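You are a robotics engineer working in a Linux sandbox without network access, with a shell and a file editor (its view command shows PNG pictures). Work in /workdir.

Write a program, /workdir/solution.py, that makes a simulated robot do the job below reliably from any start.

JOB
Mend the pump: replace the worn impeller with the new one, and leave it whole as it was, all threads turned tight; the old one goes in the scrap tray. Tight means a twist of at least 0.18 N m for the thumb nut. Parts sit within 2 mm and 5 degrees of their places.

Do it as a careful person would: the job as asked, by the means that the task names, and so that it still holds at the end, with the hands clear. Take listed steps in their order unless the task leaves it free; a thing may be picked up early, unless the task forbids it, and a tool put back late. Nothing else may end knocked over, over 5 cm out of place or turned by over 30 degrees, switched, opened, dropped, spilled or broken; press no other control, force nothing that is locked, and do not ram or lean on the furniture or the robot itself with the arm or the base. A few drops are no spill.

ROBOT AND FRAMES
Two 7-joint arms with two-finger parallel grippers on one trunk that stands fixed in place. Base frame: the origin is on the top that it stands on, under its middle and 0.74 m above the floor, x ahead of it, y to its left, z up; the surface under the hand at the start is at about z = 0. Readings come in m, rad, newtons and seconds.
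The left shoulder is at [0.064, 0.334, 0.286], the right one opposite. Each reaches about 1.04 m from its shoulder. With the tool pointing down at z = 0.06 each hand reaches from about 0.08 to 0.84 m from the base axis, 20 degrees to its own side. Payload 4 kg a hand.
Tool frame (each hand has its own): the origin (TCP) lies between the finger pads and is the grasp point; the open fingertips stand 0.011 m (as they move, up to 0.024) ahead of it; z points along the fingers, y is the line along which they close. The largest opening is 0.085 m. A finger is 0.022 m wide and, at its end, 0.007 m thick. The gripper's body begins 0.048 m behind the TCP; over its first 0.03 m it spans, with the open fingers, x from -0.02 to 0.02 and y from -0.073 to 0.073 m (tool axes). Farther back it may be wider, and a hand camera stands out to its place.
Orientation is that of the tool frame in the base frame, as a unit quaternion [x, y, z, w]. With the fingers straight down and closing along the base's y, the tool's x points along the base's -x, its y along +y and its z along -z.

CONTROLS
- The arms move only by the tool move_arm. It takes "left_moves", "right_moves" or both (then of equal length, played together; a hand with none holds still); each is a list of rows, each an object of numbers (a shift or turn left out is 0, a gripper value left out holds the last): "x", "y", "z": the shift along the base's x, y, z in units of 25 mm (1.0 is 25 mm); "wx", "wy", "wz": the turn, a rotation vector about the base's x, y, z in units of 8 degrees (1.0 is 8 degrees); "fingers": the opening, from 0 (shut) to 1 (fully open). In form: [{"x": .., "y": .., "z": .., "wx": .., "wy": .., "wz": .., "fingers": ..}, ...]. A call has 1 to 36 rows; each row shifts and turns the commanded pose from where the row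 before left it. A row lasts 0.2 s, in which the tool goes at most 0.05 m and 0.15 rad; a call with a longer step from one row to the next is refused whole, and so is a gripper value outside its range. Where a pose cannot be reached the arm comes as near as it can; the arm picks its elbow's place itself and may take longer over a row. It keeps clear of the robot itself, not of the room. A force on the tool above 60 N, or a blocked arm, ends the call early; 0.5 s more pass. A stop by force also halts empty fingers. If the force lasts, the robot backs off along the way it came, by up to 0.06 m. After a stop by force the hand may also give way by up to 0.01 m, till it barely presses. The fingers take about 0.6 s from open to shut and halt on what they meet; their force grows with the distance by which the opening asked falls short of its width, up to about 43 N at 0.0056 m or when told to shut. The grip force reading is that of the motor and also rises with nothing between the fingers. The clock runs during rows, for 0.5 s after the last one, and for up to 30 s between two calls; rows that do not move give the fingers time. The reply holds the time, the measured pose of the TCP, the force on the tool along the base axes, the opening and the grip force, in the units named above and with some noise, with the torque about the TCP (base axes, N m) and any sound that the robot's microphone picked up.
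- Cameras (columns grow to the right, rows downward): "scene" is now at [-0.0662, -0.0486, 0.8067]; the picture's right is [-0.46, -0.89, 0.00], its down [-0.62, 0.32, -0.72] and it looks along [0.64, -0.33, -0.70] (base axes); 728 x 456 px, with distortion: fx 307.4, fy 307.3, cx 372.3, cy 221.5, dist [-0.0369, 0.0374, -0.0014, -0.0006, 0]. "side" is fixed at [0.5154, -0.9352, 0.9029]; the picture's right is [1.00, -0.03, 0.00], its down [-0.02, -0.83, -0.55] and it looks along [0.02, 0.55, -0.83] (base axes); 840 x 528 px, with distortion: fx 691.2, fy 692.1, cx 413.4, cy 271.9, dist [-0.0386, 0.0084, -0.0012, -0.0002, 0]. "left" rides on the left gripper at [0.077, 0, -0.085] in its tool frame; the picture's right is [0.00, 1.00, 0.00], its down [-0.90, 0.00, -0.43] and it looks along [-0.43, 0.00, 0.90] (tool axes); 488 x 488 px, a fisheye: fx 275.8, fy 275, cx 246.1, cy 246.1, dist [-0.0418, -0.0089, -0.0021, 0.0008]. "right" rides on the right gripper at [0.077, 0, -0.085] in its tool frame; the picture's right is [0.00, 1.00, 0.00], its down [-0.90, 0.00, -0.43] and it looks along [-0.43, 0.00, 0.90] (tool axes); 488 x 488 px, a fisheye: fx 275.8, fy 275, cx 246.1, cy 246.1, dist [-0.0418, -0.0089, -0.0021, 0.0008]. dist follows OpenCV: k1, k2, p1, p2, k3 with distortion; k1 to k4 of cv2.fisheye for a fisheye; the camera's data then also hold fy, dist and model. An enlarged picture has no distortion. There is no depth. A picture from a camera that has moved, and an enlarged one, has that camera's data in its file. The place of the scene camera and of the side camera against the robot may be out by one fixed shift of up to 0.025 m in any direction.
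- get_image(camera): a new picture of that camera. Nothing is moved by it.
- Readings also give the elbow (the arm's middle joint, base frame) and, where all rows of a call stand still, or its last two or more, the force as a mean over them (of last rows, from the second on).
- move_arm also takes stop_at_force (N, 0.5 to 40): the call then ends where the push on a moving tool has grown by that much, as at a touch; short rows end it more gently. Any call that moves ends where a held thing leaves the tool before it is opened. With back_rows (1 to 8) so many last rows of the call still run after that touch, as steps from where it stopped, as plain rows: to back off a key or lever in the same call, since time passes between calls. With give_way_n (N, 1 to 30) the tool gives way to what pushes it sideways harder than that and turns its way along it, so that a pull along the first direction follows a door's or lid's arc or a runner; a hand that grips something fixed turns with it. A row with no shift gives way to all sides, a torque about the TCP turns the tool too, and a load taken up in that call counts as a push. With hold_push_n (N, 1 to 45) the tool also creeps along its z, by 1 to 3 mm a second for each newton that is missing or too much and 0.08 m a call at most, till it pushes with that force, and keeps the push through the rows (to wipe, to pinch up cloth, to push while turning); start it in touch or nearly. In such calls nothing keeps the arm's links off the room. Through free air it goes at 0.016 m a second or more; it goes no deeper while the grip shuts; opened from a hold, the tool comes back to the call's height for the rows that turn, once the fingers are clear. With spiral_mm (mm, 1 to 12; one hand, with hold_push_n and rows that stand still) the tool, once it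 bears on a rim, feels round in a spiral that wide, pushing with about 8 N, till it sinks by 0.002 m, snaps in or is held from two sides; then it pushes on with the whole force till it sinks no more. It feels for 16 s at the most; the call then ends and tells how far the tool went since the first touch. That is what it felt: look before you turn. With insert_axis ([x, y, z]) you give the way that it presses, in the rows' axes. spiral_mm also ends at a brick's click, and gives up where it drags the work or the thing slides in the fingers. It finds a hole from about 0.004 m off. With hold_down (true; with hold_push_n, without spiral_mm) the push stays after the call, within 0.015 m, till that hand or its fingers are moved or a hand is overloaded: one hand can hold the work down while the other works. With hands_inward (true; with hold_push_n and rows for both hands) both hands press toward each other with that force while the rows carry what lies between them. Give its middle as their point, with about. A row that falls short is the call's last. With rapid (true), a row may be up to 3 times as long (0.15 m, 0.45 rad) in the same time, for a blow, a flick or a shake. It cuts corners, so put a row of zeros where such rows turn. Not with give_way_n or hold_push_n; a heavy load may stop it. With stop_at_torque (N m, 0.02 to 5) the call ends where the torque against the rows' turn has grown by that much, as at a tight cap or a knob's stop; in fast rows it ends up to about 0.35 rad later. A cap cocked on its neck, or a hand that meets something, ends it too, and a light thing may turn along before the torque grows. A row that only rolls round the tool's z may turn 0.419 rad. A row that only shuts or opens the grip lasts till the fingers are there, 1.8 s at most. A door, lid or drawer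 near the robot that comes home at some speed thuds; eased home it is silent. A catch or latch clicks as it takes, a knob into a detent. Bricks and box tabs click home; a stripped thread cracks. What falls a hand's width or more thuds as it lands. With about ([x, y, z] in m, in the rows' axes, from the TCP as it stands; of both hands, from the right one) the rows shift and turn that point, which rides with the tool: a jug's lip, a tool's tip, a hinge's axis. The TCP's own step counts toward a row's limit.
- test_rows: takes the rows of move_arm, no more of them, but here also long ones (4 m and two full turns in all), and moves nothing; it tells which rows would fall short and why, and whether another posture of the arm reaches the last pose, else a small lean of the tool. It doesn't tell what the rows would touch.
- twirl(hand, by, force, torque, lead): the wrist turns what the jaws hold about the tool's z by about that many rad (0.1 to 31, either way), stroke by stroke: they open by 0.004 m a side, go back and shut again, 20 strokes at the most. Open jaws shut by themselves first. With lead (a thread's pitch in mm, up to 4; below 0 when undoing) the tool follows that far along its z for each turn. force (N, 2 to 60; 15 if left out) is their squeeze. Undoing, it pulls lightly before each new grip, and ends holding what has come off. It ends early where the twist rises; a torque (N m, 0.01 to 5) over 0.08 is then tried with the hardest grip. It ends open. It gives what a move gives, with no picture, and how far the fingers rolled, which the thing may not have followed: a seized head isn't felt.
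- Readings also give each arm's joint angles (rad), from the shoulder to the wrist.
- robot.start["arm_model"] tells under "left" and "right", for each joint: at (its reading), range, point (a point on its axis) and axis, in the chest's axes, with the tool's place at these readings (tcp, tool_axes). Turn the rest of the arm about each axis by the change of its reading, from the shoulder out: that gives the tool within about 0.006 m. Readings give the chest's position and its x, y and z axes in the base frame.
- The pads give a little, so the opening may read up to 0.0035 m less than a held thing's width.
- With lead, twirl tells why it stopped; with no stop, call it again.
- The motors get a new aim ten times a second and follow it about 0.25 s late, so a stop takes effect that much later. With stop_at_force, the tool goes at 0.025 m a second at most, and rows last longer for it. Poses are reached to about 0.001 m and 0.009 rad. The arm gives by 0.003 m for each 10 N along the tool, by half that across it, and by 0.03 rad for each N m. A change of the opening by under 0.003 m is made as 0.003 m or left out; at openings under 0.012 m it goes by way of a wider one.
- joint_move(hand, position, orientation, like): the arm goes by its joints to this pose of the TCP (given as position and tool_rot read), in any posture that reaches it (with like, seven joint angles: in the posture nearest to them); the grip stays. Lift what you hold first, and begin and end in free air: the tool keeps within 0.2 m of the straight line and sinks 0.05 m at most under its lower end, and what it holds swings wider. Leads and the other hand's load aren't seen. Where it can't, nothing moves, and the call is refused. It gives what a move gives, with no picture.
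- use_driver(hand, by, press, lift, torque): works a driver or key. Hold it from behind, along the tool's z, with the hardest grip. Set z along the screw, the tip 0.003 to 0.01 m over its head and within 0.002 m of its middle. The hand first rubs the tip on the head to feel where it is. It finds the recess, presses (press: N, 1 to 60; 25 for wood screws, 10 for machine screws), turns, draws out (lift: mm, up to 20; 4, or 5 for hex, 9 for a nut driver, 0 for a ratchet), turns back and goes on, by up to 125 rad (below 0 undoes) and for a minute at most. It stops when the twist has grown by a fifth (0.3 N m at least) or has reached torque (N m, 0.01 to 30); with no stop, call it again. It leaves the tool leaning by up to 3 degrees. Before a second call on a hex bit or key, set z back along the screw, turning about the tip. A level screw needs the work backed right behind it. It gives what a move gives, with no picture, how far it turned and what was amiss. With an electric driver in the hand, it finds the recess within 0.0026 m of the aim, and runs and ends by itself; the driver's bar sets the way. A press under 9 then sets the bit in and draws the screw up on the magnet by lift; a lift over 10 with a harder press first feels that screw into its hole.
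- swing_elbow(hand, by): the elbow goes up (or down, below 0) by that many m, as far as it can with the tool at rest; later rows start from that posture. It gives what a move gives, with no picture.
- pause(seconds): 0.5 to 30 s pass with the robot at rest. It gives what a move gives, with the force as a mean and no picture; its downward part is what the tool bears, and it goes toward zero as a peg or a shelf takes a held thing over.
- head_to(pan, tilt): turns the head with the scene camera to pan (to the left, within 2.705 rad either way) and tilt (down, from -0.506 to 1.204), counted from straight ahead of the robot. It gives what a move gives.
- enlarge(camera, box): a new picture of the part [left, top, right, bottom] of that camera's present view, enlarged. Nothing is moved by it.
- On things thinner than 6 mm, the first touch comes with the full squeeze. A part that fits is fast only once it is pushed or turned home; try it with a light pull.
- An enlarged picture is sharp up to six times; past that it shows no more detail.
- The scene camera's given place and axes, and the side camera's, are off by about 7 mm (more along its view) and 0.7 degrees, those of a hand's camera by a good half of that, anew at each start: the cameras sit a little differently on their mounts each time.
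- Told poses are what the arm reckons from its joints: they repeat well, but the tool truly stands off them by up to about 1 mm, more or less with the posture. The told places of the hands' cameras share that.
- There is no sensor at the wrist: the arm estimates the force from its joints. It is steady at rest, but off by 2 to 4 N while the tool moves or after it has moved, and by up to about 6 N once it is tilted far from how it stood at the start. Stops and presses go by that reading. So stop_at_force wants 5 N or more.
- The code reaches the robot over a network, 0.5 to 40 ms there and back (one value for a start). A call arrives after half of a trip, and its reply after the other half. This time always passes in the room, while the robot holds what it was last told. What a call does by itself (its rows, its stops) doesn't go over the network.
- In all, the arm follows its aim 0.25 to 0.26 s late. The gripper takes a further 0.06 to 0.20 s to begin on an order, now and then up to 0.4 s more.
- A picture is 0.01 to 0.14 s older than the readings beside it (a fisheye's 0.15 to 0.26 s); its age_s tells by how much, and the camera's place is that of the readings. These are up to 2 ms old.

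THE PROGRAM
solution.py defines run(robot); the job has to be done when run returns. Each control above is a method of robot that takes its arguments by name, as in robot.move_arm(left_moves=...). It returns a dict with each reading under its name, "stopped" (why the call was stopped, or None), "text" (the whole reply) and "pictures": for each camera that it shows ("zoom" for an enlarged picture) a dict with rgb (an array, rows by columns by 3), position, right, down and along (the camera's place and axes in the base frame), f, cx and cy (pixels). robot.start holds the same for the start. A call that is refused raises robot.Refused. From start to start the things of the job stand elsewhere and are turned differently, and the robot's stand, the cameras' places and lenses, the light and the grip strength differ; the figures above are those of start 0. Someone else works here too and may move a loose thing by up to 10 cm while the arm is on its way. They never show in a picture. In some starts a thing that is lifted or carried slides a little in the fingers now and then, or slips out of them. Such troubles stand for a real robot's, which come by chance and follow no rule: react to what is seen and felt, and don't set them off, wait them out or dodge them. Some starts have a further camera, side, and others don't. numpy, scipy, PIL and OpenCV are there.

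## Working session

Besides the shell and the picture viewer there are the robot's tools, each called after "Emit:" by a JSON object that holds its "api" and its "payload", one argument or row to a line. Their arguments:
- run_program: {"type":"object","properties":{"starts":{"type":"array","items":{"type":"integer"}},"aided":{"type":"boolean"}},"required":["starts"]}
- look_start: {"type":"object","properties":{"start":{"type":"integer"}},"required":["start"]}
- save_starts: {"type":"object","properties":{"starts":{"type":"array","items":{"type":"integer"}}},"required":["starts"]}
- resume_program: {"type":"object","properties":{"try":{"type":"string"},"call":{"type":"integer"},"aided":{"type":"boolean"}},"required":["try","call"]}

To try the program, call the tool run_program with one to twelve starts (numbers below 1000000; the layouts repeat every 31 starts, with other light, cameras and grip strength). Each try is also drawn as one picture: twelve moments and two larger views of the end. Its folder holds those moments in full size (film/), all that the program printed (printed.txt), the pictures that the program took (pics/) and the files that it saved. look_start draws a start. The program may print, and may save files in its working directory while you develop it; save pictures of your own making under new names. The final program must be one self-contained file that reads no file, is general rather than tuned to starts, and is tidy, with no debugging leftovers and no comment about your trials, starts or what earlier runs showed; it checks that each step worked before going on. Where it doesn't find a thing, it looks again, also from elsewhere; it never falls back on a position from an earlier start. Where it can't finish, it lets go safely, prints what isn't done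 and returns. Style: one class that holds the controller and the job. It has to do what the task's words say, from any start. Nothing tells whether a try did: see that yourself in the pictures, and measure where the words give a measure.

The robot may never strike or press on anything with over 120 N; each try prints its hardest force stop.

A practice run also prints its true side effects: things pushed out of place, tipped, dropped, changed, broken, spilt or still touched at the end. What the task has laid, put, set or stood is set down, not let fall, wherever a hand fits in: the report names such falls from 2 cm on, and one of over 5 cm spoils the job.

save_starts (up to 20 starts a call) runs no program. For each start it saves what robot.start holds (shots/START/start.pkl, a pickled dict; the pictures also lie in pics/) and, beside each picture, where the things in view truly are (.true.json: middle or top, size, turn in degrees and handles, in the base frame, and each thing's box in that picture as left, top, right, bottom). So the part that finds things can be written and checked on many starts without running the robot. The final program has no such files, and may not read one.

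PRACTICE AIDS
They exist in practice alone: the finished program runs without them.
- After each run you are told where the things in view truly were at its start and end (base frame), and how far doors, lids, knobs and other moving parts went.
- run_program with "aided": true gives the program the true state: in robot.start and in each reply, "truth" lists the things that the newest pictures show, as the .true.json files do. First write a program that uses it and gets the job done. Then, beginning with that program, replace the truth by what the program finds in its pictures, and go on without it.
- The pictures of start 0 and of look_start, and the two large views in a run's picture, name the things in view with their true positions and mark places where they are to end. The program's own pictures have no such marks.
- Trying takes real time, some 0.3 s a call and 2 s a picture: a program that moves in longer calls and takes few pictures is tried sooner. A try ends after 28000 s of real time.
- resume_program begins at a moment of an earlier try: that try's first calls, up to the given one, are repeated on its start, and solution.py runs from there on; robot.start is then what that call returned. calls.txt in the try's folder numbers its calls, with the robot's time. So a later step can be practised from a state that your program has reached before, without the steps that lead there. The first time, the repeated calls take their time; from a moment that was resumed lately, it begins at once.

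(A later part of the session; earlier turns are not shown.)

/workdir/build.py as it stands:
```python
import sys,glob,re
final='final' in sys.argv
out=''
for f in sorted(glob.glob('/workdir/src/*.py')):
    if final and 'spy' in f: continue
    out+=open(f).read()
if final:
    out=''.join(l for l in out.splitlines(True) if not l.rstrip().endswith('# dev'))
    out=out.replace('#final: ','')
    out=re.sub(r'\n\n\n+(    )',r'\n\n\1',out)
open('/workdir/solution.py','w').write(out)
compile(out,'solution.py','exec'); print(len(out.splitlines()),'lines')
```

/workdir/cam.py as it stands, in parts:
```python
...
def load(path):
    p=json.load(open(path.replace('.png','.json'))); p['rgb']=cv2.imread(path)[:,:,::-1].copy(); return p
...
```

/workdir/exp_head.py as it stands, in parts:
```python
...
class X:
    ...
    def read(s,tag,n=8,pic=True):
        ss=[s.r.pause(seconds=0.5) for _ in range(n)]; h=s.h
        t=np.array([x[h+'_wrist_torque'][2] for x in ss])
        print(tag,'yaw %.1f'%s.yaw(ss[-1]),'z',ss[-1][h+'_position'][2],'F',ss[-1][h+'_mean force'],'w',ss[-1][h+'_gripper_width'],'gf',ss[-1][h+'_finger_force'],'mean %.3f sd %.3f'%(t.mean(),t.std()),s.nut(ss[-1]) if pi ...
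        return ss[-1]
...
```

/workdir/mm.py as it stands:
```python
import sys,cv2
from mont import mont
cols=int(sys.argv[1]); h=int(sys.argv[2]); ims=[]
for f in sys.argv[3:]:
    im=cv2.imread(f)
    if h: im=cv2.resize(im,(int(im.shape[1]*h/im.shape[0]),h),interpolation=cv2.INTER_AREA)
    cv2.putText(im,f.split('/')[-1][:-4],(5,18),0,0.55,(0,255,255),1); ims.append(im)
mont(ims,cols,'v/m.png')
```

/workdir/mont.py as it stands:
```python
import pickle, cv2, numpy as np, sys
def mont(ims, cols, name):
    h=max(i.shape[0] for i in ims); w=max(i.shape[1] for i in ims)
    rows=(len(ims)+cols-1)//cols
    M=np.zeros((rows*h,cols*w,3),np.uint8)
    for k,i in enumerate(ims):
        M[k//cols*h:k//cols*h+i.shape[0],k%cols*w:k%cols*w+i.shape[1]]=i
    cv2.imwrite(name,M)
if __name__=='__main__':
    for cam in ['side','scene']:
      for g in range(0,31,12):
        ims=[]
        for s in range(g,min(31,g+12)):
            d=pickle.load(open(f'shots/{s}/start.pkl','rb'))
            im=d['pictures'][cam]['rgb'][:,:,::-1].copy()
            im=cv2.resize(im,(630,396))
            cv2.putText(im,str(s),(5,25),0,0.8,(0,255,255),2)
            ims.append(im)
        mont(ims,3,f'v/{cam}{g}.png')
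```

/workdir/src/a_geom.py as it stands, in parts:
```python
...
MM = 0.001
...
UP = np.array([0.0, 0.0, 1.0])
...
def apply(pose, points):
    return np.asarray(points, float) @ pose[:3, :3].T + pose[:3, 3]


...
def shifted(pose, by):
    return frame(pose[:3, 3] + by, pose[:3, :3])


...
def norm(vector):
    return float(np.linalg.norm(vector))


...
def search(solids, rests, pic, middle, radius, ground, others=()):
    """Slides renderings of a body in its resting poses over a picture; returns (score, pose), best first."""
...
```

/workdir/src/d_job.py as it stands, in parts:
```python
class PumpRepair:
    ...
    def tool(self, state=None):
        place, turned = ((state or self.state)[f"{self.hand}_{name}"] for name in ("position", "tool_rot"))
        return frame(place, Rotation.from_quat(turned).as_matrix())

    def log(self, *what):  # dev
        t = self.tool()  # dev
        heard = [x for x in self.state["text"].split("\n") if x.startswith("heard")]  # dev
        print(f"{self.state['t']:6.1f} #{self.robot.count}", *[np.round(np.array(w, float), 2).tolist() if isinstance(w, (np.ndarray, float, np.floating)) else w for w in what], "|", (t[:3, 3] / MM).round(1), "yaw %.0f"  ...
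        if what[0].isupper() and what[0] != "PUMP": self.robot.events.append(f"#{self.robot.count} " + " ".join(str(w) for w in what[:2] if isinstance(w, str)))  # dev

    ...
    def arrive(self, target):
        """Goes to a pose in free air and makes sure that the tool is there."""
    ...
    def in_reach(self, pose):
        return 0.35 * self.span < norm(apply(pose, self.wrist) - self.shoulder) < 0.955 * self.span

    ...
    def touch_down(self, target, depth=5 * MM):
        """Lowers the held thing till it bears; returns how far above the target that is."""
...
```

```bash
cd /workdir; python3 - <<'E'
import json,glob,numpy as np
R=[]
for s in range(31):
    f=glob.glob(f'shots/{s}/pics/*_{"left" if s==2 else "right"}.true.json')[0]
    t=json.load(open(f))
    if s==0: print(str(t)[:900])
E
grep -h " touch " runs/027*/log.txt | wc -l
python3 - <<'E'
import re,glob,numpy as np
from collections import defaultdict
D=defaultdict(list)
for f in glob.glob('/workdir/runs/027*/log.txt'):
    if 'start2/' in f: continue
    name=None;last=None
    for l in open(f):
        m=re.search(r'held (.*?) \[',l)
        if m: name=m.group(1)
        m=re.search(r' (before|touch) (\[.*?\])',l)
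        if m:
            v=eval(m.group(2))
            if m.group(1)=='before': last=v
            elif last is not None and v[2]<2.5: D[name].append(last+v); last=None
        m=re.search(r'seated (.*?) \[\[(.*?)\].*yaw (-?\d+) F',l)
        if m: D['seated '+m.group(1)+(' back' if int(m.group(3))<-90 else '')].append([float(x) for x in m.group(2).split()])
for k,v in D.items(): v=np.array(v); print(k,len(v),v.mean(0).round(2),v.std(0).round(2))
E
```

```text
{'time_s': 0.0, 'things': [{'name': 'pump gasket', 'centre': [0.523, -0.453, 0.074], 'size': [0.06, 0.06, 0.003], 'yaw': -45.0, 'tilt': 0, 'foot_top_z': [0.072, 0.075], 'box': [227, 221, 268, 238]}, {'name': 'pump housing', 'centre': [0.534, -0.442, 0.107], 'size': [0.115, 0.09, 0.064], 'yaw': -45.0, 'tilt': 0, 'foot_top_z': [0.075, 0.139], 'box': [213, 207, 282, 278]}, {'name': 'new impeller', 'centre': [0.598, -0.39, 0.013], 'size': [0.04, 0.04, 0.025], 'yaw': 108.0, 'tilt': 0, 'foot_top_z': [0.0, 0.025], 'box': [272, 251, 294, 273]}, {'name': 'thumb nut', 'centre': [0.478, -0.427, 0.116], 'size': [0.026, 0.026, 0.014], 'yaw': -45.0, 'tilt': 0, 'foot_top_z': [0.109, 0.123], 'box': [257, 211, 278, 234]}, {'name': 'thumb nut', 'centre': [0.549, -0.498, 0.116], 'size': [0.026, 0.026, 0.014], 'yaw': -45.0, 'tilt': 0, 'foot_top_z': [0.109, 0.123], 'box': [206, 261, 225, 281]}, {'name': 'scr
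117
new impeller 11 [-5.200e-01 -0.000e+00  1.684e+01 -7.000e-02 -1.000e-02  3.900e-01] [0.6  0.63 0.43 0.21 0.26 0.59]
seated new impeller 11 [-0.12  0.08 79.33] [0.22 0.25 0.24]
housing 11 [-0.14  0.13 51.46  0.15  0.08 -0.8 ] [0.55 0.41 0.56 0.35 0.26 0.57]
first nut 11 [-0.55 -0.16 11.92  0.57  0.74 -0.22] [0.65 0.47 0.32 0.42 0.18 0.95]
seated first nut 14 [-50.39 -13.12 108.72] [0.43 0.29 0.5 ]
second nut 11 [-0.71 -0.36 11.95  0.46  0.77  0.15] [0.41 0.64 0.32 0.34 0.31 0.72]
seated second nut 15 [ 49.7  -13.17 108.74] [0.42 0.35 0.48]
seated first nut back 19 [-50.02 -13.35 108.82] [0.34 0.2  0.37]
seated second nut back 18 [ 49.92 -13.34 108.9 ] [0.37 0.23 0.48]
```

```bash
cd /workdir; cat > ed.py <<'E'
class Ed:
    def __init__(s,p): s.p='/workdir/src/'+p; s.t=open(s.p).read()
    def __call__(s,old,new):
        assert s.t.count(old)==1,(s.t.count(old),old); s.t=s.t.replace(old,new); open(s.p,'w').write(s.t)
A,B,C,D=(Ed(p) for p in ('a_geom.py','b_parts.py','c_spy.py','d_job.py'))
E
python3 - <<'E'
from ed import *
B("STUDS = ((-50, -14), (50, -14))","STUDS = ((-50, -13.4), (50, -13.4))")
D("""    def in_reach(self, pose):
        return 0.35 * self.span < norm(apply(pose, self.wrist) - self.shoulder) < 0.955 * self.span
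""","""    def in_reach(self, pose, spare=0.0):
        return 0.35 * self.span + spare < norm(apply(pose, self.wrist) - self.shoulder) < 0.955 * self.span - spare
""")
D("""self.in_reach(pose) and self.in_reach(shifted(pose, UP * 0.15))""","""self.in_reach(pose, 0.02) and self.in_reach(shifted(pose, UP * 0.15))""")
D("""            self.arrive(shifted(target, UP * (drop - bears + 0.004)))
            self.log("before", (self.tool() - target)[:3, 3] / MM)  # dev
            if self.touch_down(target) < 3 * MM:
                return seat
""","""            aim = self.line_up(target, drop - bears + 3 * MM)
            self.log("before", (self.tool() - target)[:3, 3] / MM, (aim - target)[:2, 3] / MM)  # dev
            self.robot.target = target  # dev
            if self.touch_down(aim) < 3 * MM:
                return seat
""")
D("""            self.log("touch", shift / MM)  # dev
""","""            self.log("touch", (self.tool() - self.robot.__dict__.get("target", target))[:3, 3] / MM)  # dev
""")
D("""                break
        return shift[2]
""","""                break
        self.robot.__dict__.pop("target", 0)  # dev
        return shift[2]

    def line_up(self, target, height):
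        \"\"\"Comes down to a height over a target; returns the pose to aim at that makes up for the arm's sideways lag.\"\"\"
        aim = target
        for above in height + np.array([6, 4, 2, 0]) * MM:
            self.arrive(shifted(aim, UP * above))
            aim = shifted(aim, (target - self.tool())[:3, 3] * [0.7, 0.7, 0])
        return aim
""")
E
python3 build.py
```

```text
1564 lines
```

Emit:
{"api": "run_program", "payload": {
  "starts": [15,16,17,18,19,20,21,22,23,24,25,26],
  "aided": true
}}

```text
start 15: the program ran to its end; ended at 855 s after 621 calls; force stops 0; side effects: none; picture: runs/028_start15/film.png
truly, at the start (base frame, m): pump gasket middle [0.593, -0.453, 0.074], turned -45.0 degrees; pump housing middle [0.605, -0.442, 0.107], turned -45.0 degrees; new impeller middle [0.423, -0.447, 0.013], turned 152.0 degrees; thumb nut middle [0.549, -0.427, 0.116], turned -45.0 degrees; thumb nut middle [0.619, -0.498, 0.116], turned -45.0 degrees; scrap tray top [0.769, -0.596, 0.004], turned -69.0 degrees; pump leaflet middle [0.763, -0.295, 0.133], turned -44.0 degrees
truly, at the end (base frame, m): pump gasket middle [0.593, -0.454, 0.074], turned -45.0 degrees; pump housing middle [0.605, -0.442, 0.107], turned -45.0 degrees; new impeller middle [0.593, -0.453, 0.093], turned 151.0 degrees; thumb nut middle [0.549, -0.427, 0.116], turned -68.0 degrees; thumb nut middle [0.619, -0.498, 0.116], turned 110.0 degrees; worn impeller middle [0.755, -0.577, 0.017], turned -46.0 degrees; scrap tray top [0.769, -0.596, 0.004], turned -70.0 degrees; pump leaflet middle [0.763, -0.295, 0.133], turned -44.0 degrees; scrap tray middle [0.769, -0.596, 0.013], turned -70.0 degrees
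#32 ELBOW; #35 ELBOW; #244 ELBOW; #587 ELBOW

start 16: the program ran to its end; ended at 811 s after 613 calls; force stops 0; side effects: none; picture: runs/028_start16/film.png
truly, at the start (base frame, m): pump gasket middle [0.523, -0.453, 0.074], turned -45.0 degrees; pump housing middle [0.534, -0.442, 0.107], turned -45.0 degrees; new impeller middle [0.559, -0.35, 0.013], turned 58.0 degrees; thumb nut middle [0.478, -0.427, 0.116], turned -45.0 degrees; thumb nut middle [0.549, -0.498, 0.116], turned -45.0 degrees; scrap tray top [0.705, -0.565, 0.004], turned -33.0 degrees; pump leaflet middle [0.672, -0.199, 0.133], turned -58.0 degrees
truly, at the end (base frame, m): pump gasket middle [0.523, -0.453, 0.074], turned -45.0 degrees; pump housing middle [0.534, -0.442, 0.107], turned -45.0 degrees; new impeller middle [0.523, -0.453, 0.093], turned 88.0 degrees; thumb nut middle [0.478, -0.427, 0.116], turned -64.0 degrees; thumb nut middle [0.549, -0.498, 0.116], turned -61.0 degrees; worn impeller middle [0.682, -0.56, 0.017], turned -45.0 degrees; scrap tray top [0.706, -0.565, 0.004], turned -33.0 degrees; scrap tray middle [0.706, -0.565, 0.013], turned -33.0 degrees; pump leaflet middle [0.672, -0.199, 0.133], turned -58.0 degrees
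#32 ELBOW; #35 ELBOW; #236 ELBOW; #298 ELBOW; #580 ELBOW

start 17: the program ran to its end; ended at 851 s after 624 calls; force stops 0; side effects: none; picture: runs/028_start17/film.png
truly, at the start (base frame, m): pump gasket middle [0.558, -0.418, 0.074], turned -45.0 degrees; pump housing middle [0.569, -0.406, 0.107], turned -45.0 degrees; new impeller middle [0.416, -0.405, 0.013], turned 67.0 degrees; thumb nut middle [0.513, -0.392, 0.116], turned -45.0 degrees; thumb nut middle [0.584, -0.462, 0.116], turned -45.0 degrees; scrap tray top [0.729, -0.574, 0.004], turned -60.0 degrees; pump leaflet middle [0.714, -0.197, 0.133], turned -45.0 degrees
truly, at the end (base frame, m): pump gasket middle [0.558, -0.418, 0.074], turned -45.0 degrees; pump housing middle [0.57, -0.406, 0.107], turned -45.0 degrees; new impeller middle [0.558, -0.418, 0.093], turned 67.0 degrees; thumb nut middle [0.513, -0.392, 0.116], turned -67.0 degrees; thumb nut middle [0.584, -0.462, 0.116], turned 106.0 degrees; worn impeller middle [0.713, -0.558, 0.017], turned -46.0 degrees; scrap tray top [0.73, -0.574, 0.004], turned -60.0 degrees; scrap tray middle [0.73, -0.574, 0.013], turned -60.0 degrees; pump leaflet middle [0.714, -0.197, 0.133], turned -45.0 degrees
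#32 ELBOW; #35 ELBOW; #244 ELBOW; #306 ELBOW; #591 ELBOW

start 18: the program ran to its end; ended at 877 s after 624 calls; force stops 0; side effects: none; picture: runs/028_start18/film.png
truly, at the start (base frame, m): pump gasket middle [0.558, -0.489, 0.074], turned -45.0 degrees; pump housing middle [0.569, -0.477, 0.107], turned -45.0 degrees; new impeller middle [0.623, -0.388, 0.013], turned 108.0 degrees; thumb nut middle [0.513, -0.462, 0.116], turned -45.0 degrees; thumb nut middle [0.584, -0.533, 0.116], turned -45.0 degrees; scrap tray top [0.755, -0.511, 0.004], turned -40.0 degrees; pump leaflet middle [0.798, -0.291, 0.133], turned -41.0 degrees
truly, at the end (base frame, m): pump gasket middle [0.558, -0.489, 0.074], turned -45.0 degrees; pump housing middle [0.57, -0.478, 0.107], turned -45.0 degrees; new impeller middle [0.558, -0.489, 0.093], turned 107.0 degrees; thumb nut middle [0.513, -0.462, 0.116], turned 110.0 degrees; thumb nut middle [0.584, -0.533, 0.116], turned -65.0 degrees; worn impeller middle [0.737, -0.502, 0.017], turned -46.0 degrees; scrap tray top [0.755, -0.511, 0.004], turned -40.0 degrees; scrap tray middle [0.755, -0.511, 0.013], turned -40.0 degrees; pump leaflet middle [0.798, -0.291, 0.133], turned -41.0 degrees
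#32 ELBOW; #35 ELBOW; #143 ELBOW; #146 ELBOW; #246 ELBOW; #590 ELBOW

start 19: the program ran to its end; ended at 854 s after 613 calls; force stops 0; side effects: none; picture: runs/028_start19/film.png
truly, at the start (base frame, m): pump gasket middle [0.558, -0.418, 0.074], turned -45.0 degrees; pump housing middle [0.569, -0.406, 0.107], turned -45.0 degrees; new impeller middle [0.453, -0.474, 0.013], turned 72.0 degrees; thumb nut middle [0.513, -0.392, 0.116], turned -45.0 degrees; thumb nut middle [0.584, -0.462, 0.116], turned -45.0 degrees; scrap tray top [0.711, -0.548, 0.004], turned -25.0 degrees; pump leaflet middle [0.829, -0.296, 0.133], turned -42.0 degrees
truly, at the end (base frame, m): pump gasket middle [0.558, -0.418, 0.074], turned -45.0 degrees; pump housing middle [0.569, -0.407, 0.107], turned -45.0 degrees; new impeller middle [0.558, -0.418, 0.093], turned 72.0 degrees; thumb nut middle [0.513, -0.392, 0.116], turned -65.0 degrees; thumb nut middle [0.584, -0.462, 0.116], turned -65.0 degrees; worn impeller middle [0.685, -0.548, 0.017], turned -46.0 degrees; scrap tray top [0.712, -0.548, 0.004], turned -25.0 degrees; scrap tray middle [0.712, -0.548, 0.013], turned -25.0 degrees; pump leaflet middle [0.829, -0.296, 0.133], turned -42.0 degrees
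#32 ELBOW; #35 ELBOW; #135 ELBOW; #138 ELBOW; #580 ELBOW

start 20: the program ran to its end; ended at 841 s after 627 calls; force stops 0; side effects: none; picture: runs/028_start20/film.png
truly, at the start (base frame, m): pump gasket middle [0.558, -0.418, 0.074], turned -45.0 degrees; pump housing middle [0.569, -0.406, 0.107], turned -45.0 degrees; new impeller middle [0.43, -0.472, 0.013], turned -157.0 degrees; thumb nut middle [0.513, -0.392, 0.116], turned -45.0 degrees; thumb nut middle [0.584, -0.462, 0.116], turned -45.0 degrees; scrap tray top [0.63, -0.59, 0.004], turned -53.0 degrees; scrap tray middle [0.63, -0.59, 0.013], turned -53.0 degrees; pump leaflet middle [0.746, -0.304, 0.133], turned -47.0 degrees
truly, at the end (base frame, m): pump gasket middle [0.558, -0.418, 0.074], turned -45.0 degrees; pump housing middle [0.57, -0.406, 0.107], turned -45.0 degrees; new impeller middle [0.558, -0.418, 0.093], turned -127.0 degrees; thumb nut middle [0.513, -0.392, 0.116], turned 103.0 degrees; thumb nut middle [0.584, -0.462, 0.116], turned 106.0 degrees; worn impeller middle [0.612, -0.575, 0.017], turned -46.0 degrees; scrap tray top [0.631, -0.59, 0.004], turned -53.0 degrees; pump leaflet middle [0.746, -0.304, 0.133], turned -47.0 degrees; scrap tray middle [0.631, -0.59, 0.013], turned -53.0 degrees
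#32 ELBOW; #35 ELBOW; #252 ELBOW; #255 ELBOW; #595 ELBOW

start 21: the program ran to its end; ended at 1020 s after 668 calls; force stops 0; side effects: none; picture: runs/028_start21/film.png
truly, at the start (base frame, m): pump gasket middle [0.523, -0.453, 0.074], turned -45.0 degrees; pump housing middle [0.534, -0.442, 0.107], turned -45.0 degrees; new impeller middle [0.308, -0.404, 0.013], turned -72.0 degrees; thumb nut middle [0.478, -0.427, 0.116], turned -45.0 degrees; thumb nut middle [0.549, -0.498, 0.116], turned -45.0 degrees; scrap tray top [0.74, -0.558, 0.004], turned -48.0 degrees
truly, at the end (base frame, m): pump gasket middle [0.523, -0.453, 0.074], turned -45.0 degrees; pump housing middle [0.518, -0.469, 0.107], turned 165.0 degrees; new impeller middle [0.523, -0.453, 0.093], turned -72.0 degrees; thumb nut middle [0.478, -0.427, 0.116], turned -62.0 degrees; thumb nut middle [0.549, -0.498, 0.116], turned -33.0 degrees; worn impeller middle [0.717, -0.548, 0.017], turned -46.0 degrees; scrap tray top [0.74, -0.558, 0.004], turned -48.0 degrees; pump leaflet middle [0.686, -0.263, 0.133], turned -48.0 degrees; scrap tray middle [0.74, -0.558, 0.013], turned -48.0 degrees
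#32 ELBOW; #35 ELBOW; #244 ELBOW; #352 SLIP housing; #356 FIND housing; #635 ELBOW

start 22: the program ran to its end; ended at 848 s after 630 calls; force stops 0; side effects: none; picture: runs/028_start22/film.png
truly, at the start (base frame, m): pump gasket middle [0.523, -0.453, 0.074], turned -45.0 degrees; pump housing middle [0.534, -0.442, 0.107], turned -45.0 degrees; new impeller middle [0.356, -0.464, 0.013], turned -15.0 degrees; thumb nut middle [0.478, -0.427, 0.116], turned -45.0 degrees; thumb nut middle [0.549, -0.498, 0.116], turned -45.0 degrees; scrap tray top [0.702, -0.608, 0.004], turned -24.0 degrees
truly, at the end (base frame, m): pump gasket middle [0.523, -0.453, 0.074], turned -45.0 degrees; pump housing middle [0.534, -0.442, 0.107], turned -44.0 degrees; new impeller middle [0.523, -0.453, 0.093], turned -15.0 degrees; thumb nut middle [0.478, -0.427, 0.116], turned 116.0 degrees; thumb nut middle [0.549, -0.498, 0.116], turned 103.0 degrees; worn impeller middle [0.677, -0.604, 0.017], turned -45.0 degrees; scrap tray top [0.702, -0.608, 0.004], turned -24.0 degrees; scrap tray middle [0.702, -0.608, 0.013], turned -24.0 degrees; pump leaflet middle [0.768, -0.255, 0.133], turned -40.0 degrees
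#32 ELBOW; #35 ELBOW; #252 ELBOW; #285 ELBOW; #597 ELBOW

start 23: the program ran to its end; ended at 847 s after 626 calls; force stops 0; side effects: none; picture: runs/028_start23/film.png
truly, at the start (base frame, m): pump gasket middle [0.523, -0.453, 0.074], turned -45.0 degrees; pump housing middle [0.534, -0.442, 0.107], turned -45.0 degrees; new impeller middle [0.52, -0.627, 0.013], turned 177.0 degrees; thumb nut middle [0.478, -0.427, 0.116], turned -45.0 degrees; thumb nut middle [0.549, -0.498, 0.116], turned -45.0 degrees; scrap tray top [0.692, -0.543, 0.004], turned -59.0 degrees
truly, at the end (base frame, m): pump gasket middle [0.523, -0.453, 0.074], turned -45.0 degrees; pump housing middle [0.534, -0.442, 0.107], turned -45.0 degrees; new impeller middle [0.523, -0.453, 0.093], turned 176.0 degrees; thumb nut middle [0.478, -0.427, 0.116], turned 108.0 degrees; thumb nut middle [0.549, -0.498, 0.116], turned 105.0 degrees; worn impeller middle [0.677, -0.526, 0.017], turned -46.0 degrees; scrap tray top [0.692, -0.543, 0.004], turned -59.0 degrees; scrap tray middle [0.692, -0.543, 0.013], turned -59.0 degrees; pump leaflet middle [0.749, -0.268, 0.133], turned -47.0 degrees
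#32 ELBOW; #35 ELBOW; #143 ELBOW; #146 ELBOW; #254 ELBOW; #594 ELBOW

start 24: the program ran to its end; ended at 916 s after 645 calls; force stops 0; side effects: none; picture: runs/028_start24/film.png
truly, at the start (base frame, m): pump gasket middle [0.593, -0.453, 0.074], turned -45.0 degrees; pump housing middle [0.605, -0.442, 0.107], turned -45.0 degrees; new impeller middle [0.551, -0.313, 0.013], turned -167.0 degrees; thumb nut middle [0.549, -0.427, 0.116], turned -45.0 degrees; thumb nut middle [0.619, -0.498, 0.116], turned -45.0 degrees; scrap tray top [0.623, -0.621, 0.004], turned -147.0 degrees
truly, at the end (base frame, m): pump gasket middle [0.593, -0.453, 0.074], turned -45.0 degrees; pump housing middle [0.605, -0.442, 0.107], turned -45.0 degrees; new impeller middle [0.593, -0.453, 0.093], turned -167.0 degrees; thumb nut middle [0.549, -0.427, 0.116], turned -69.0 degrees; thumb nut middle [0.619, -0.498, 0.116], turned 107.0 degrees; worn impeller middle [0.598, -0.625, 0.017], turned -46.0 degrees; scrap tray top [0.623, -0.621, 0.004], turned -147.0 degrees; scrap tray middle [0.623, -0.621, 0.013], turned -147.0 degrees; pump leaflet middle [0.839, -0.361, 0.133], turned -37.0 degrees
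#32 ELBOW; #35 ELBOW; #244 ELBOW; #247 ELBOW; #349 FIND housing; #599 ELBOW; #620 ELBOW

start 25: the program ran to its end; ended at 854 s after 618 calls; force stops 0; side effects: none; picture: runs/028_start25/film.png
truly, at the start (base frame, m): pump gasket middle [0.523, -0.453, 0.074], turned -45.0 degrees; pump housing middle [0.534, -0.442, 0.107], turned -45.0 degrees; new impeller middle [0.369, -0.437, 0.013], turned -100.0 degrees; thumb nut middle [0.478, -0.427, 0.116], turned -45.0 degrees; thumb nut middle [0.549, -0.498, 0.116], turned -45.0 degrees; scrap tray top [0.706, -0.612, 0.004], turned -42.0 degrees; pump leaflet middle [0.661, -0.208, 0.133], turned -53.0 degrees; scrap tray middle [0.706, -0.612, 0.013], turned -42.0 degrees
truly, at the end (base frame, m): pump gasket middle [0.522, -0.454, 0.074], turned -45.0 degrees; pump housing middle [0.534, -0.442, 0.107], turned -45.0 degrees; new impeller middle [0.523, -0.453, 0.093], turned -100.0 degrees; thumb nut middle [0.478, -0.427, 0.116], turned 105.0 degrees; thumb nut middle [0.549, -0.498, 0.116], turned -63.0 degrees; worn impeller middle [0.684, -0.598, 0.017], turned -46.0 degrees; scrap tray top [0.707, -0.612, 0.004], turned -42.0 degrees; scrap tray middle [0.707, -0.612, 0.013], turned -42.0 degrees; pump leaflet middle [0.661, -0.208, 0.133], turned -53.0 degrees
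#32 ELBOW; #35 ELBOW; #246 ELBOW; #586 ELBOW

start 26: the program ran to its end; ended at 866 s after 629 calls; force stops 0; side effects: none; picture: runs/028_start26/film.png
truly, at the start (base frame, m): pump gasket middle [0.593, -0.453, 0.074], turned -45.0 degrees; pump housing middle [0.605, -0.442, 0.107], turned -45.0 degrees; new impeller middle [0.416, -0.371, 0.013], turned 134.0 degrees; thumb nut middle [0.549, -0.427, 0.116], turned -45.0 degrees; thumb nut middle [0.619, -0.498, 0.116], turned -45.0 degrees; scrap tray top [0.768, -0.555, 0.004], turned -76.0 degrees
truly, at the end (base frame, m): pump gasket middle [0.593, -0.453, 0.074], turned -45.0 degrees; pump housing middle [0.605, -0.441, 0.107], turned -45.0 degrees; new impeller middle [0.593, -0.453, 0.093], turned 134.0 degrees; thumb nut middle [0.549, -0.427, 0.116], turned -66.0 degrees; thumb nut middle [0.619, -0.498, 0.116], turned 88.0 degrees; worn impeller middle [0.751, -0.533, 0.017], turned -46.0 degrees; scrap tray top [0.768, -0.555, 0.004], turned -76.0 degrees; scrap tray middle [0.768, -0.555, 0.013], turned -76.0 degrees; pump leaflet middle [0.884, -0.349, 0.133], turned -41.0 degrees
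#32 ELBOW; #35 ELBOW; #244 ELBOW; #596 ELBOW
```

```bash
cd /workdir; R=runs/028_start21; sed -n '/STEP 5/,/STEP 6/p' $R/log.txt | cut -c1-220; ls $R/f03[4-9]*.jpg $R/f040*.jpg; echo; sed -n '/STEP 5/,/STEP 6/p' runs/028_start24/log.txt | cut -c1-200
```

```text
=== STEP 5 call 339
 481.1 #339 grasp housing 0 84.0 | [ 523.9 -452.4  162.4] yaw 45 F [ 0.4 -0.5 -0.1] w 25.2 j7 -1.508 el [ 0.33 -0.23  0.59] 
 486.8 #345 sight housing [[-229.6   65.6    0.2] tilt 0.1 yaw -0.0] 0.91 [0.91] | [ 407.  -242.6  104.8] yaw 45 F [ 1.1  0.6 -0.9] w 42.0 j7 -1.78 el [ 0.2  -0.12  0.62] 
 491.9 #349 grip housing | [ 407.5 -242.6   59.6] yaw 45 F [1.4 0.6 2.2] w 28.0 j7 -1.674 el [ 0.24 -0.11  0.6 ] 
 494.8 #351    . | [ 407.1 -242.   200.8] yaw 45 F [ 0.4 -0.6 -0.5] w 18.8 j7 -1.981 el [ 0.14 -0.14  0.65] heard: thud 
 495.1 #352    . | [ 407.6 -243.7  199.8] yaw 45 F [ 1.8  0.2 -0.5] w 0.0 j7 -1.976 el [ 0.15 -0.15  0.65] stopped in row 1 (right hand): the held thing left the tool; the commanded 
 495.1 #352 SLIP housing [[-228.7   64.9  140.4] tilt 0.1 yaw -0.0] | [ 407.6 -243.7  199.8] yaw 45 F [ 1.8  0.2 -0.5] w 0.0 j7 -1.976 el [ 0.15 -0.15  0.65] stopped in row 1 (right hand): the held thing left the tool; t
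 498.1 #356 sight housing [[-259.6   74.6   -0.2] tilt 0.0 yaw 136.0] 0.43 [0.05, 0.41, 0.34, 0.43, 0.3, 0.3, 0.43] | [ 407.7 -243.8  229.5] yaw 45 F [ 0.8  0.1 -0.7] w 38.9 j7 -2.028 el [ 0.13 -0.16  0.66] 
 498.1 #356 FIND housing | [ 407.7 -243.8  229.5] yaw 45 F [ 0.8  0.1 -0.7] w 38.9 j7 -2.028 el [ 0.13 -0.16  0.66] 
 502.9 #360 find housing 0.43 [[-258.1   72.3    0. ] tilt 0.0 yaw -105.1] | [ 407.5 -244.3  270.2] yaw 45 F [ 0.5  0.2 -0.7] w 85.1 j7 -2.091 el [ 0.12 -0.17  0.67] 
 529.4 #362 sight housing [[-259.7   74.7   -0.4] tilt 0.0 yaw 136.0] 0.43 [0.37, 0.37, 0.42, 0.31, 0.32, 0.43, 0.43] | [ 407.5 -244.2  270.2] yaw 45 F [ 0.5  0.1 -0.6] w 85.1 j7 -2.091 el [ 0.12 -0.17  0.67] 
 529.4 #362 find housing 0.01 [[-169.1   -9.5    0. ] tilt 0.0 yaw -135.1] | [ 407.5 -244.2  270.2] yaw 45 F [ 0.5  0.1 -0.6] w 85.1 j7 -2.091 el [ 0.12 -0.17  0.67] 
 529.4 #362 find housing -0.07 [[-113.    17.1    0. ] tilt 0.0 yaw -150.1] | [ 407.5 -244.2  270.2] yaw 45 F [ 0.5  0.1 -0.6] w 85.1 j7 -2.091 el [ 0.12 -0.17  0.67] 
 536.5 #369 find housing 0.46 [[-258.1   72.3    0. ] tilt 0.0 yaw -105.1] | [ 407.9 -244.1  270.1] yaw 108 F [ 0.6 -0.4 -0.8] w 85.1 j7 -1.375 el [ 0.12 -0.28  0.7 ] 
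 561.0 #371 sight housing [[-259.8   74.9   -0.3] tilt 0.1 yaw -110.6] 0.41 [0.41, 0.41, 0.33, 0.35, 0.39, 0.32, 0.4] | [ 407.9 -244.1  270.1] yaw 108 F [ 0.8 -0.4 -0.7] w 85.1 j7 -1.375 el [ 0.12 -0.28  0.7 ] 
 561.0 #371 find housing 0.05 [[-154.4   -2.2    0. ] tilt 0.0 yaw 104.9] | [ 407.9 -244.1  270.1] yaw 108 F [ 0.8 -0.4 -0.7] w 85.1 j7 -1.375 el [ 0.12 -0.28  0.7 ] 
 561.0 #371 find housing 0.03 [[-27.6  56.3   0. ] tilt 0.0 yaw -0.1] | [ 407.9 -244.1  270.1] yaw 108 F [ 0.8 -0.4 -0.7] w 85.1 j7 -1.375 el [ 0.12 -0.28  0.7 ] 
 571.2 #378 find housing -0.05 [[ 89.1 -12.4   0.1] tilt 0.0 yaw 164.9] | [ 488.3 -487.1  269.5] yaw 171 F [1.3 0.9 0.1] w 85.1 j7 0.187 el [ 0.2  -0.39  0.68] 
 571.2 #378 find housing -0.05 [[-37.6  61.1   0. ] tilt 0.0 yaw 149.9] | [ 488.3 -487.1  269.5] yaw 171 F [1.3 0.9 0.1] w 85.1 j7 0.187 el [ 0.2  -0.39  0.68] 
 571.2 #378 find housing -0.06 [[56.2 57.3  0.1] tilt 0.0 yaw 104.9] | [ 488.3 -487.1  269.5] yaw 171 F [1.3 0.9 0.1] w 85.1 j7 0.187 el [ 0.2  -0.39  0.68] 
 607.3 #385 find housing 0.3 [[-259.6   76.4    0. ] tilt 0.0 yaw -120.1] | [ 367.6 -324.6  269.6] yaw -126 F [ 1.6 -1.7  0.6] w 85.1 j7 0.742 el [ 0.09 -0.39  0.7 ] 
 634.7 #387 sight housing [[-259.8   75.3   -0.2] tilt 0.1 yaw 136.0] 0.45 [0.42, 0.42, 0.45, 0.35, 0.46] | [ 367.6 -324.5  269.6] yaw -126 F [ 1.5 -1.7  0.6] w 85.1 j7 0.742 el [ 0.09 -0.39  0.7 ] 
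 634.7 #387 grasp housing 0 56.0 | [ 367.6 -324.5  269.6] yaw -126 F [ 1.5 -1.7  0.6] w 85.1 j7 0.742 el [ 0.09 -0.39  0.7 ] 
 644.5 #394 sight housing [[-260.    74.3   -0.1] tilt 0.2 yaw 136.0] 0.58 [0.58, 0.38, 0.39, 0.42, 0.58] | [ 393.6 -215.3  104.4] yaw -179 F [0.8 1.  1.7] w 41.7 j7 -0.667 el [ 0.25 -0.34  0.66] 
 650.9 #398 grip housing | [ 392.2 -215.4   59.6] yaw -179 F [ 0.9 -0.1  2.8] w 26.9 j7 -0.74 el [ 0.28 -0.33  0.64] 
 661.1 #405 seat [[ 0.5 -0.2 75. ] tilt 0.0 yaw -0.0] 0.67 | [ 523.7 -452.2  194.5] yaw 46 F [-0.1  0.7  0.4] w 26.9 j7 -1.587 el [ 0.3  -0.26  0.62] 
 662.4 #407 held housing [-0.29, 0.06, 59.68] -> [-0.47, 0.49, 59.75] [-0.44, -0.15] 0.59 | [ 523.7 -452.3  194.5] yaw 46 F [-0.1  0.7  0.4] w 26.9 j7 -1.587 el [ 0.3  -0.26  0.62] 
 665.3 #411 before [0.24, -0.03, 50.3] [-0.38, 0.57] | [ 523.5 -452.9  185.1] yaw 46 F [0.6 0.9 2. ] w 26.9 j7 -1.578 el [ 0.31 -0.25  0.62] 
 671.9 #412 touch [0.44, 0.27, -0.2] | [ 523.7 -452.6  134.6] yaw 46 F [ 0.6 -0.6  1.9] w 26.9 j7 -1.513 el [ 0.33 -0.25  0.6 ] stopped in row 29 (right hand): the force on the tool changed by as much as
 676.3 #418 sight housing [[ 0.7  0.1 74.8] tilt 0.1 yaw -0.4] 0.63 [0.63, 0.26, 0.33, 0.32, 0.27, 0.24, 0.62] | [ 523.8 -452.4  178.2] yaw 46 F [ 1.1  0.2 -0.2] w 38.9 j7 -1.564 el [ 0.31 -0.25  0.61] 
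=== STEP 6 call 419
runs/028_start21/f0345.jpg
runs/028_start21/f0356.jpg
runs/028_start21/f0362.jpg
runs/028_start21/f0371.jpg
runs/028_start21/f0387.jpg
runs/028_start21/f0394.jpg
runs/028_start21/f0405.jpg
runs/028_start21/f0407.jpg

=== STEP 5 call 343
 480.8 #343 grasp housing 0 96.66 | [ 593.7 -453.   161.6] yaw 45 F [ 0.3 -1.3 -2.5] w 25.6 j7 -1.911 el [ 0.34 -0.32  0.6 ] 
 488.6 #349 sight housing [[-215.8  182.6   -0.1] tilt 0.0 yaw 4.5] 0.0 [0.0, 0.0] | [ 571.7 -172.9  104.9] yaw 45 F [ 2.9 -0.6 -0.2] w 42.5 j7 -2.368 el [ 0.31 -0.18  0.59] 
 488.6 #349 FIND housing | [ 571.7 -172.9  104.9] yaw 45 F [ 2.9 -0.6 -0.2] w 42.5 j7 -2.368 el [ 0.31 -0.18  0.59] 
 493.1 #353 find housing 0.46 [[-176.   124.3    0.1] tilt 0.0 yaw 0.1] | [ 572.2 -173.1  269.4] yaw 45 F [ 2.5  1.  -0.7] w 85.0 j7 -2.443 el [ 0.26 -0.21  0.63] 
 520.4 #355 sight housing [[-177.8  123.5    0. ] tilt 0.1 yaw -1.4] 0.83 [0.83] | [ 572.2 -173.1  269.3] yaw 45 F [ 2.6  1.  -0.7] w 85.0 j7 -2.443 el [ 0.26 -0.21  0.63] 
 520.4 #355 grasp housing 0 71.94 | [ 572.2 -173.1  269.3] yaw 45 F [ 2.6  1.  -0.7] w 85.0 j7 -2.443 el [ 0.26 -0.21  0.63] 
 525.7 #361 sight housing [[-177.5  124.1   -0. ] tilt 0.1 yaw -1.4] 0.91 [0.91] | [ 554.  -241.4  104.1] yaw 44 F [ 1.9 -0.1  1.1] w 42.1 j7 -2.26 el [ 0.31 -0.22  0.61] 
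 530.9 #365 grip housing | [ 555.4 -241.3   59.2] yaw 44 F [ 1.6 -0.7  0.3] w 28.1 j7 -2.229 el [ 0.33 -0.21  0.59] 
 538.3 #371 seat [[ 0.2 -0.  75. ] tilt 0.0 yaw -0.1] 0.82 | [ 593.6 -456.1  193. ] yaw 45 F [1.  1.1 0.7] w 28.1 j7 -1.881 el [ 0.33 -0.32  0.61] 
 539.5 #373 held housing [-0.69, 1.01, 59.21] -> [-0.09, -0.07, 59.13] [0.1, -0.0] 0.81 | [ 593.5 -456.1  192.9] yaw 45 F [1.3 1.2 0.8] w 28.1 j7 -1.881 el [ 0.33 -0.32  0.61] 
 542.5 #377 before [0.03, -0.35, 49.93] [-0.08, 1.13] | [ 592.7 -454.   184.1] yaw 45 F [1.1 0.7 0. ] w 28.1 j7 -1.874 el [ 0.33 -0.32  0.61] 
 548.9 #378 touch [0.23, -0.35, -0.07] | [ 592.9 -454.   134.1] yaw 45 F [1.4 0.2 3.1] w 28.1 j7 -1.848 el [ 0.35 -0.32  0.59] stopped in row 29 (right hand): the force on the tool changed by as much 
 553.4 #384 sight housing [[ 0.4  0.2 74.9] tilt 0.0 yaw 0.1] 0.89 [0.89] | [ 592.6 -454.5  177.9] yaw 45 F [ 4.  -1.2 -3.1] w 38.9 j7 -1.869 el [ 0.33 -0.32  0.61] 
=== STEP 6 call 385
```

```bash
cd /workdir; R=runs/028_start21; python3 mm.py 3 440 $R/f0345.jpg $R/f0356.jpg $R/f0371.jpg $R/f0394.jpg $R/f0407.jpg $R/f0418.jpg
```

```text
(no output)
```

View /workdir/v/m.png

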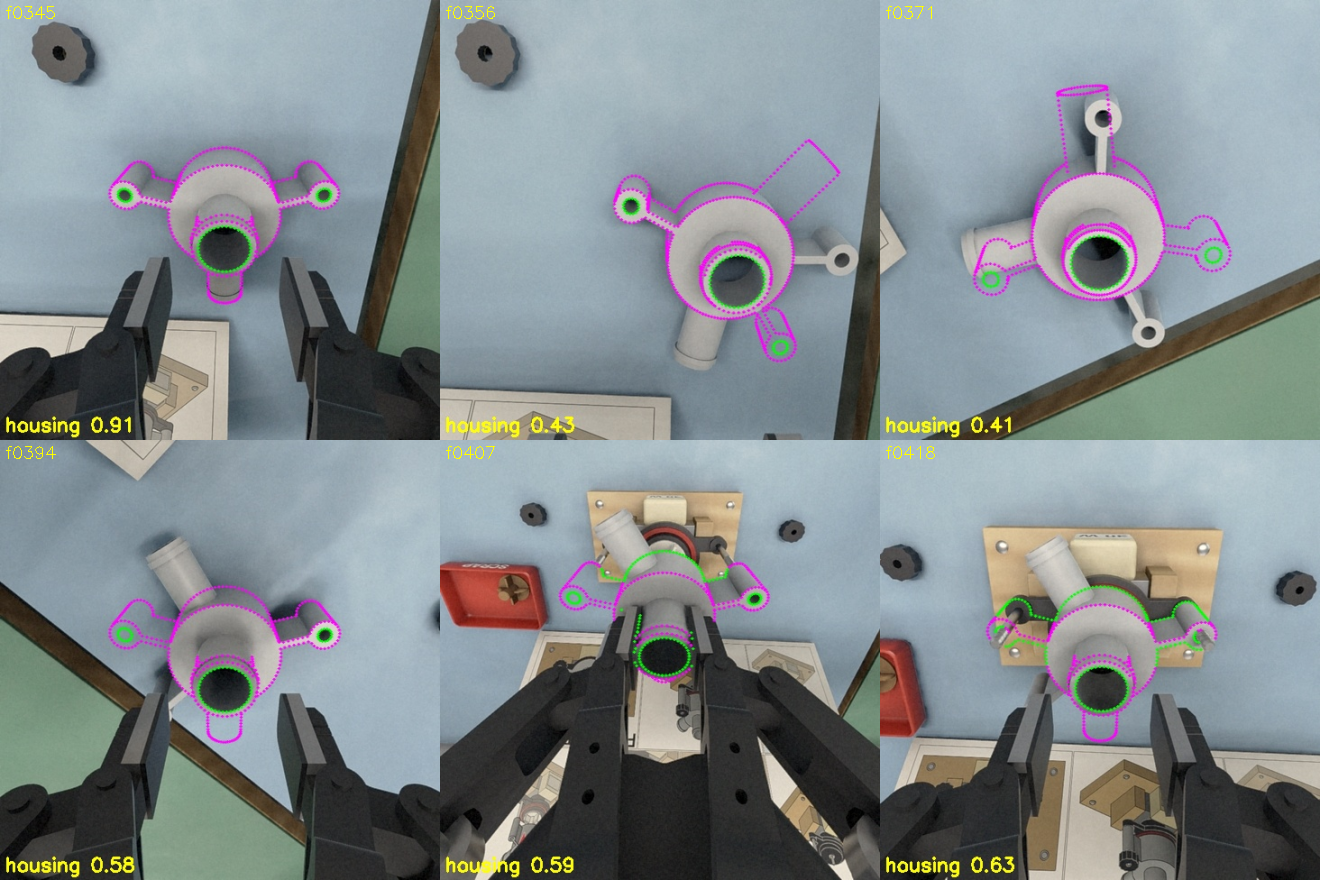

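```bash
cd /workdir; python3 - <<'E'
import re,glob,numpy as np
from collections import defaultdict
for f in sorted(glob.glob('/workdir/runs/02[3-8]*/log.txt')):
    g=None
    for l in open(f):
        if ' grip ' in l or ' pull ' in l: g=l
        if 'SLIP' in l: print(f.split('/')[-2], g[:40].strip(), '|', l[:95].strip())
D=defaultdict(list)
for f in glob.glob('/workdir/runs/028*/log.txt'):
    name=None;last=None
    for l in open(f):
        m=re.search(r'held (.*?) \[',l)
        if m: name=m.group(1)
        m=re.search(r' (before|touch) (\[.*?\])',l)
        if m:
            v=eval(m.group(2))
            if m.group(1)=='before': last=v
            elif last is not None: D[name].append(last+v); last=None
for k,v in D.items(): v=np.array(v); print(k,len(v),v.mean(0).round(2).tolist(),v.std(0).round(2).tolist())
M=defaultdict(list)
for f in glob.glob('/workdir/runs/02[78]*/log.txt'):
    for l in open(f):
        m=re.search(r'#\d+ (sight|held|seated|seat) ([a-z ]*)\[.*\] (0\.\d+|1\.0) [\[|]',l)
        if m: M[m.group(1),m.group(2).replace('first ','').replace('second ','')].append(float(m.group(3)))
for k,v in sorted(M.items()): print(k,len(v),sorted(v)[:9],np.median(v))
E
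```

```text
024_start10 499.4 #355 grip first nut | [ 431.6 -37 | 504.6 #358 SLIP first nut [[-168.9  -11.1  156.5] tilt 0.2 yaw -35.8] | [ 431.4 -376.2  181.1]
026_start10 509.9 #369 grip first nut | [ 442.1 -38 | 515.7 #372 SLIP first nut [[-153.4  -11.9  156.5] tilt 0.4 yaw 10.8] | [ 441.6 -387.9  181.2]
026_start2 413.0 #296 pull | [524.3 522.  125.7] y | 516.2 #386 SLIP worn impeller [[ 68.8 -23.3 194.2] tilt 0.4 yaw -0.5] | [588.9 554.6 233.6] ya
026_start7 554.0 #391 grip first nut | [ 395.  -36 | 559.0 #394 SLIP first nut [[-152.   -80.8  157.2] tilt 0.3 yaw -33.9] | [ 395.  -366.9  182.6]
028_start21 491.9 #349 grip housing | [ 407.5 -242. | 495.1 #352 SLIP housing [[-228.7   64.9  140.4] tilt 0.1 yaw -0.0] | [ 407.6 -243.7  199.8] ya
new impeller 12 [-0.2, 0.01, 15.85, 0.17, -0.0, 0.08] [0.21, 0.42, 0.33, 0.31, 0.25, 0.19]
housing 12 [0.11, 0.07, 50.37, 0.39, 0.11, -0.4] [0.26, 0.39, 0.62, 0.24, 0.36, 0.64]
first nut 12 [0.03, -0.14, 10.96, 0.06, 0.38, 0.51] [0.6, 0.24, 0.49, 0.3, 0.25, 1.42]
second nut 12 [-0.04, -0.16, 10.94, 0.09, 0.35, 0.13] [0.41, 0.34, 0.52, 0.34, 0.34, 0.31]
('held', 'housing ') 51 [0.59, 0.67, 0.69, 0.71, 0.73, 0.73, 0.74, 0.74, 0.74] 0.8
('held', 'new impeller ') 25 [0.7, 0.79, 0.8, 0.81, 0.82, 0.83, 0.84, 0.84, 0.85] 0.86
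('held', 'nut ') 102 [0.83, 0.84, 0.84, 0.85, 0.85, 0.86, 0.86, 0.86, 0.86] 0.93
('held', 'worn impeller ') 25 [0.81, 0.83, 0.84, 0.85, 0.85, 0.86, 0.87, 0.88, 0.89] 0.89
('seat', '') 199 [0.54, 0.55, 0.55, 0.59, 0.59, 0.61, 0.62, 0.63, 0.63] 0.78
('seated', 'new impeller ') 24 [0.91, 0.93, 0.94, 0.94, 0.94, 0.95, 0.95, 0.95, 0.97] 0.98
('seated', 'nut ') 146 [0.85, 0.85, 0.86, 0.86, 0.87, 0.87, 0.87, 0.88, 0.88] 0.925
('sight', 'housing ') 107 [0.0, 0.41, 0.43, 0.43, 0.45, 0.58, 0.63, 0.69, 0.71] 0.86
('sight', 'new impeller ') 24 [0.93, 0.94, 0.95, 0.95, 0.96, 0.96, 0.97, 0.97, 0.97] 0.98
('sight', 'nut ') 96 [0.89, 0.89, 0.91, 0.92, 0.92, 0.92, 0.92, 0.92, 0.92] 0.96
('sight', 'tray ') 25 [0.58, 0.66, 0.72, 0.72, 0.72, 0.73, 0.75, 0.75, 0.76] 0.78
('sight', 'worn impeller ') 48 [0.87, 0.87, 0.88, 0.88, 0.89, 0.89, 0.89, 0.89, 0.89] 0.9
```

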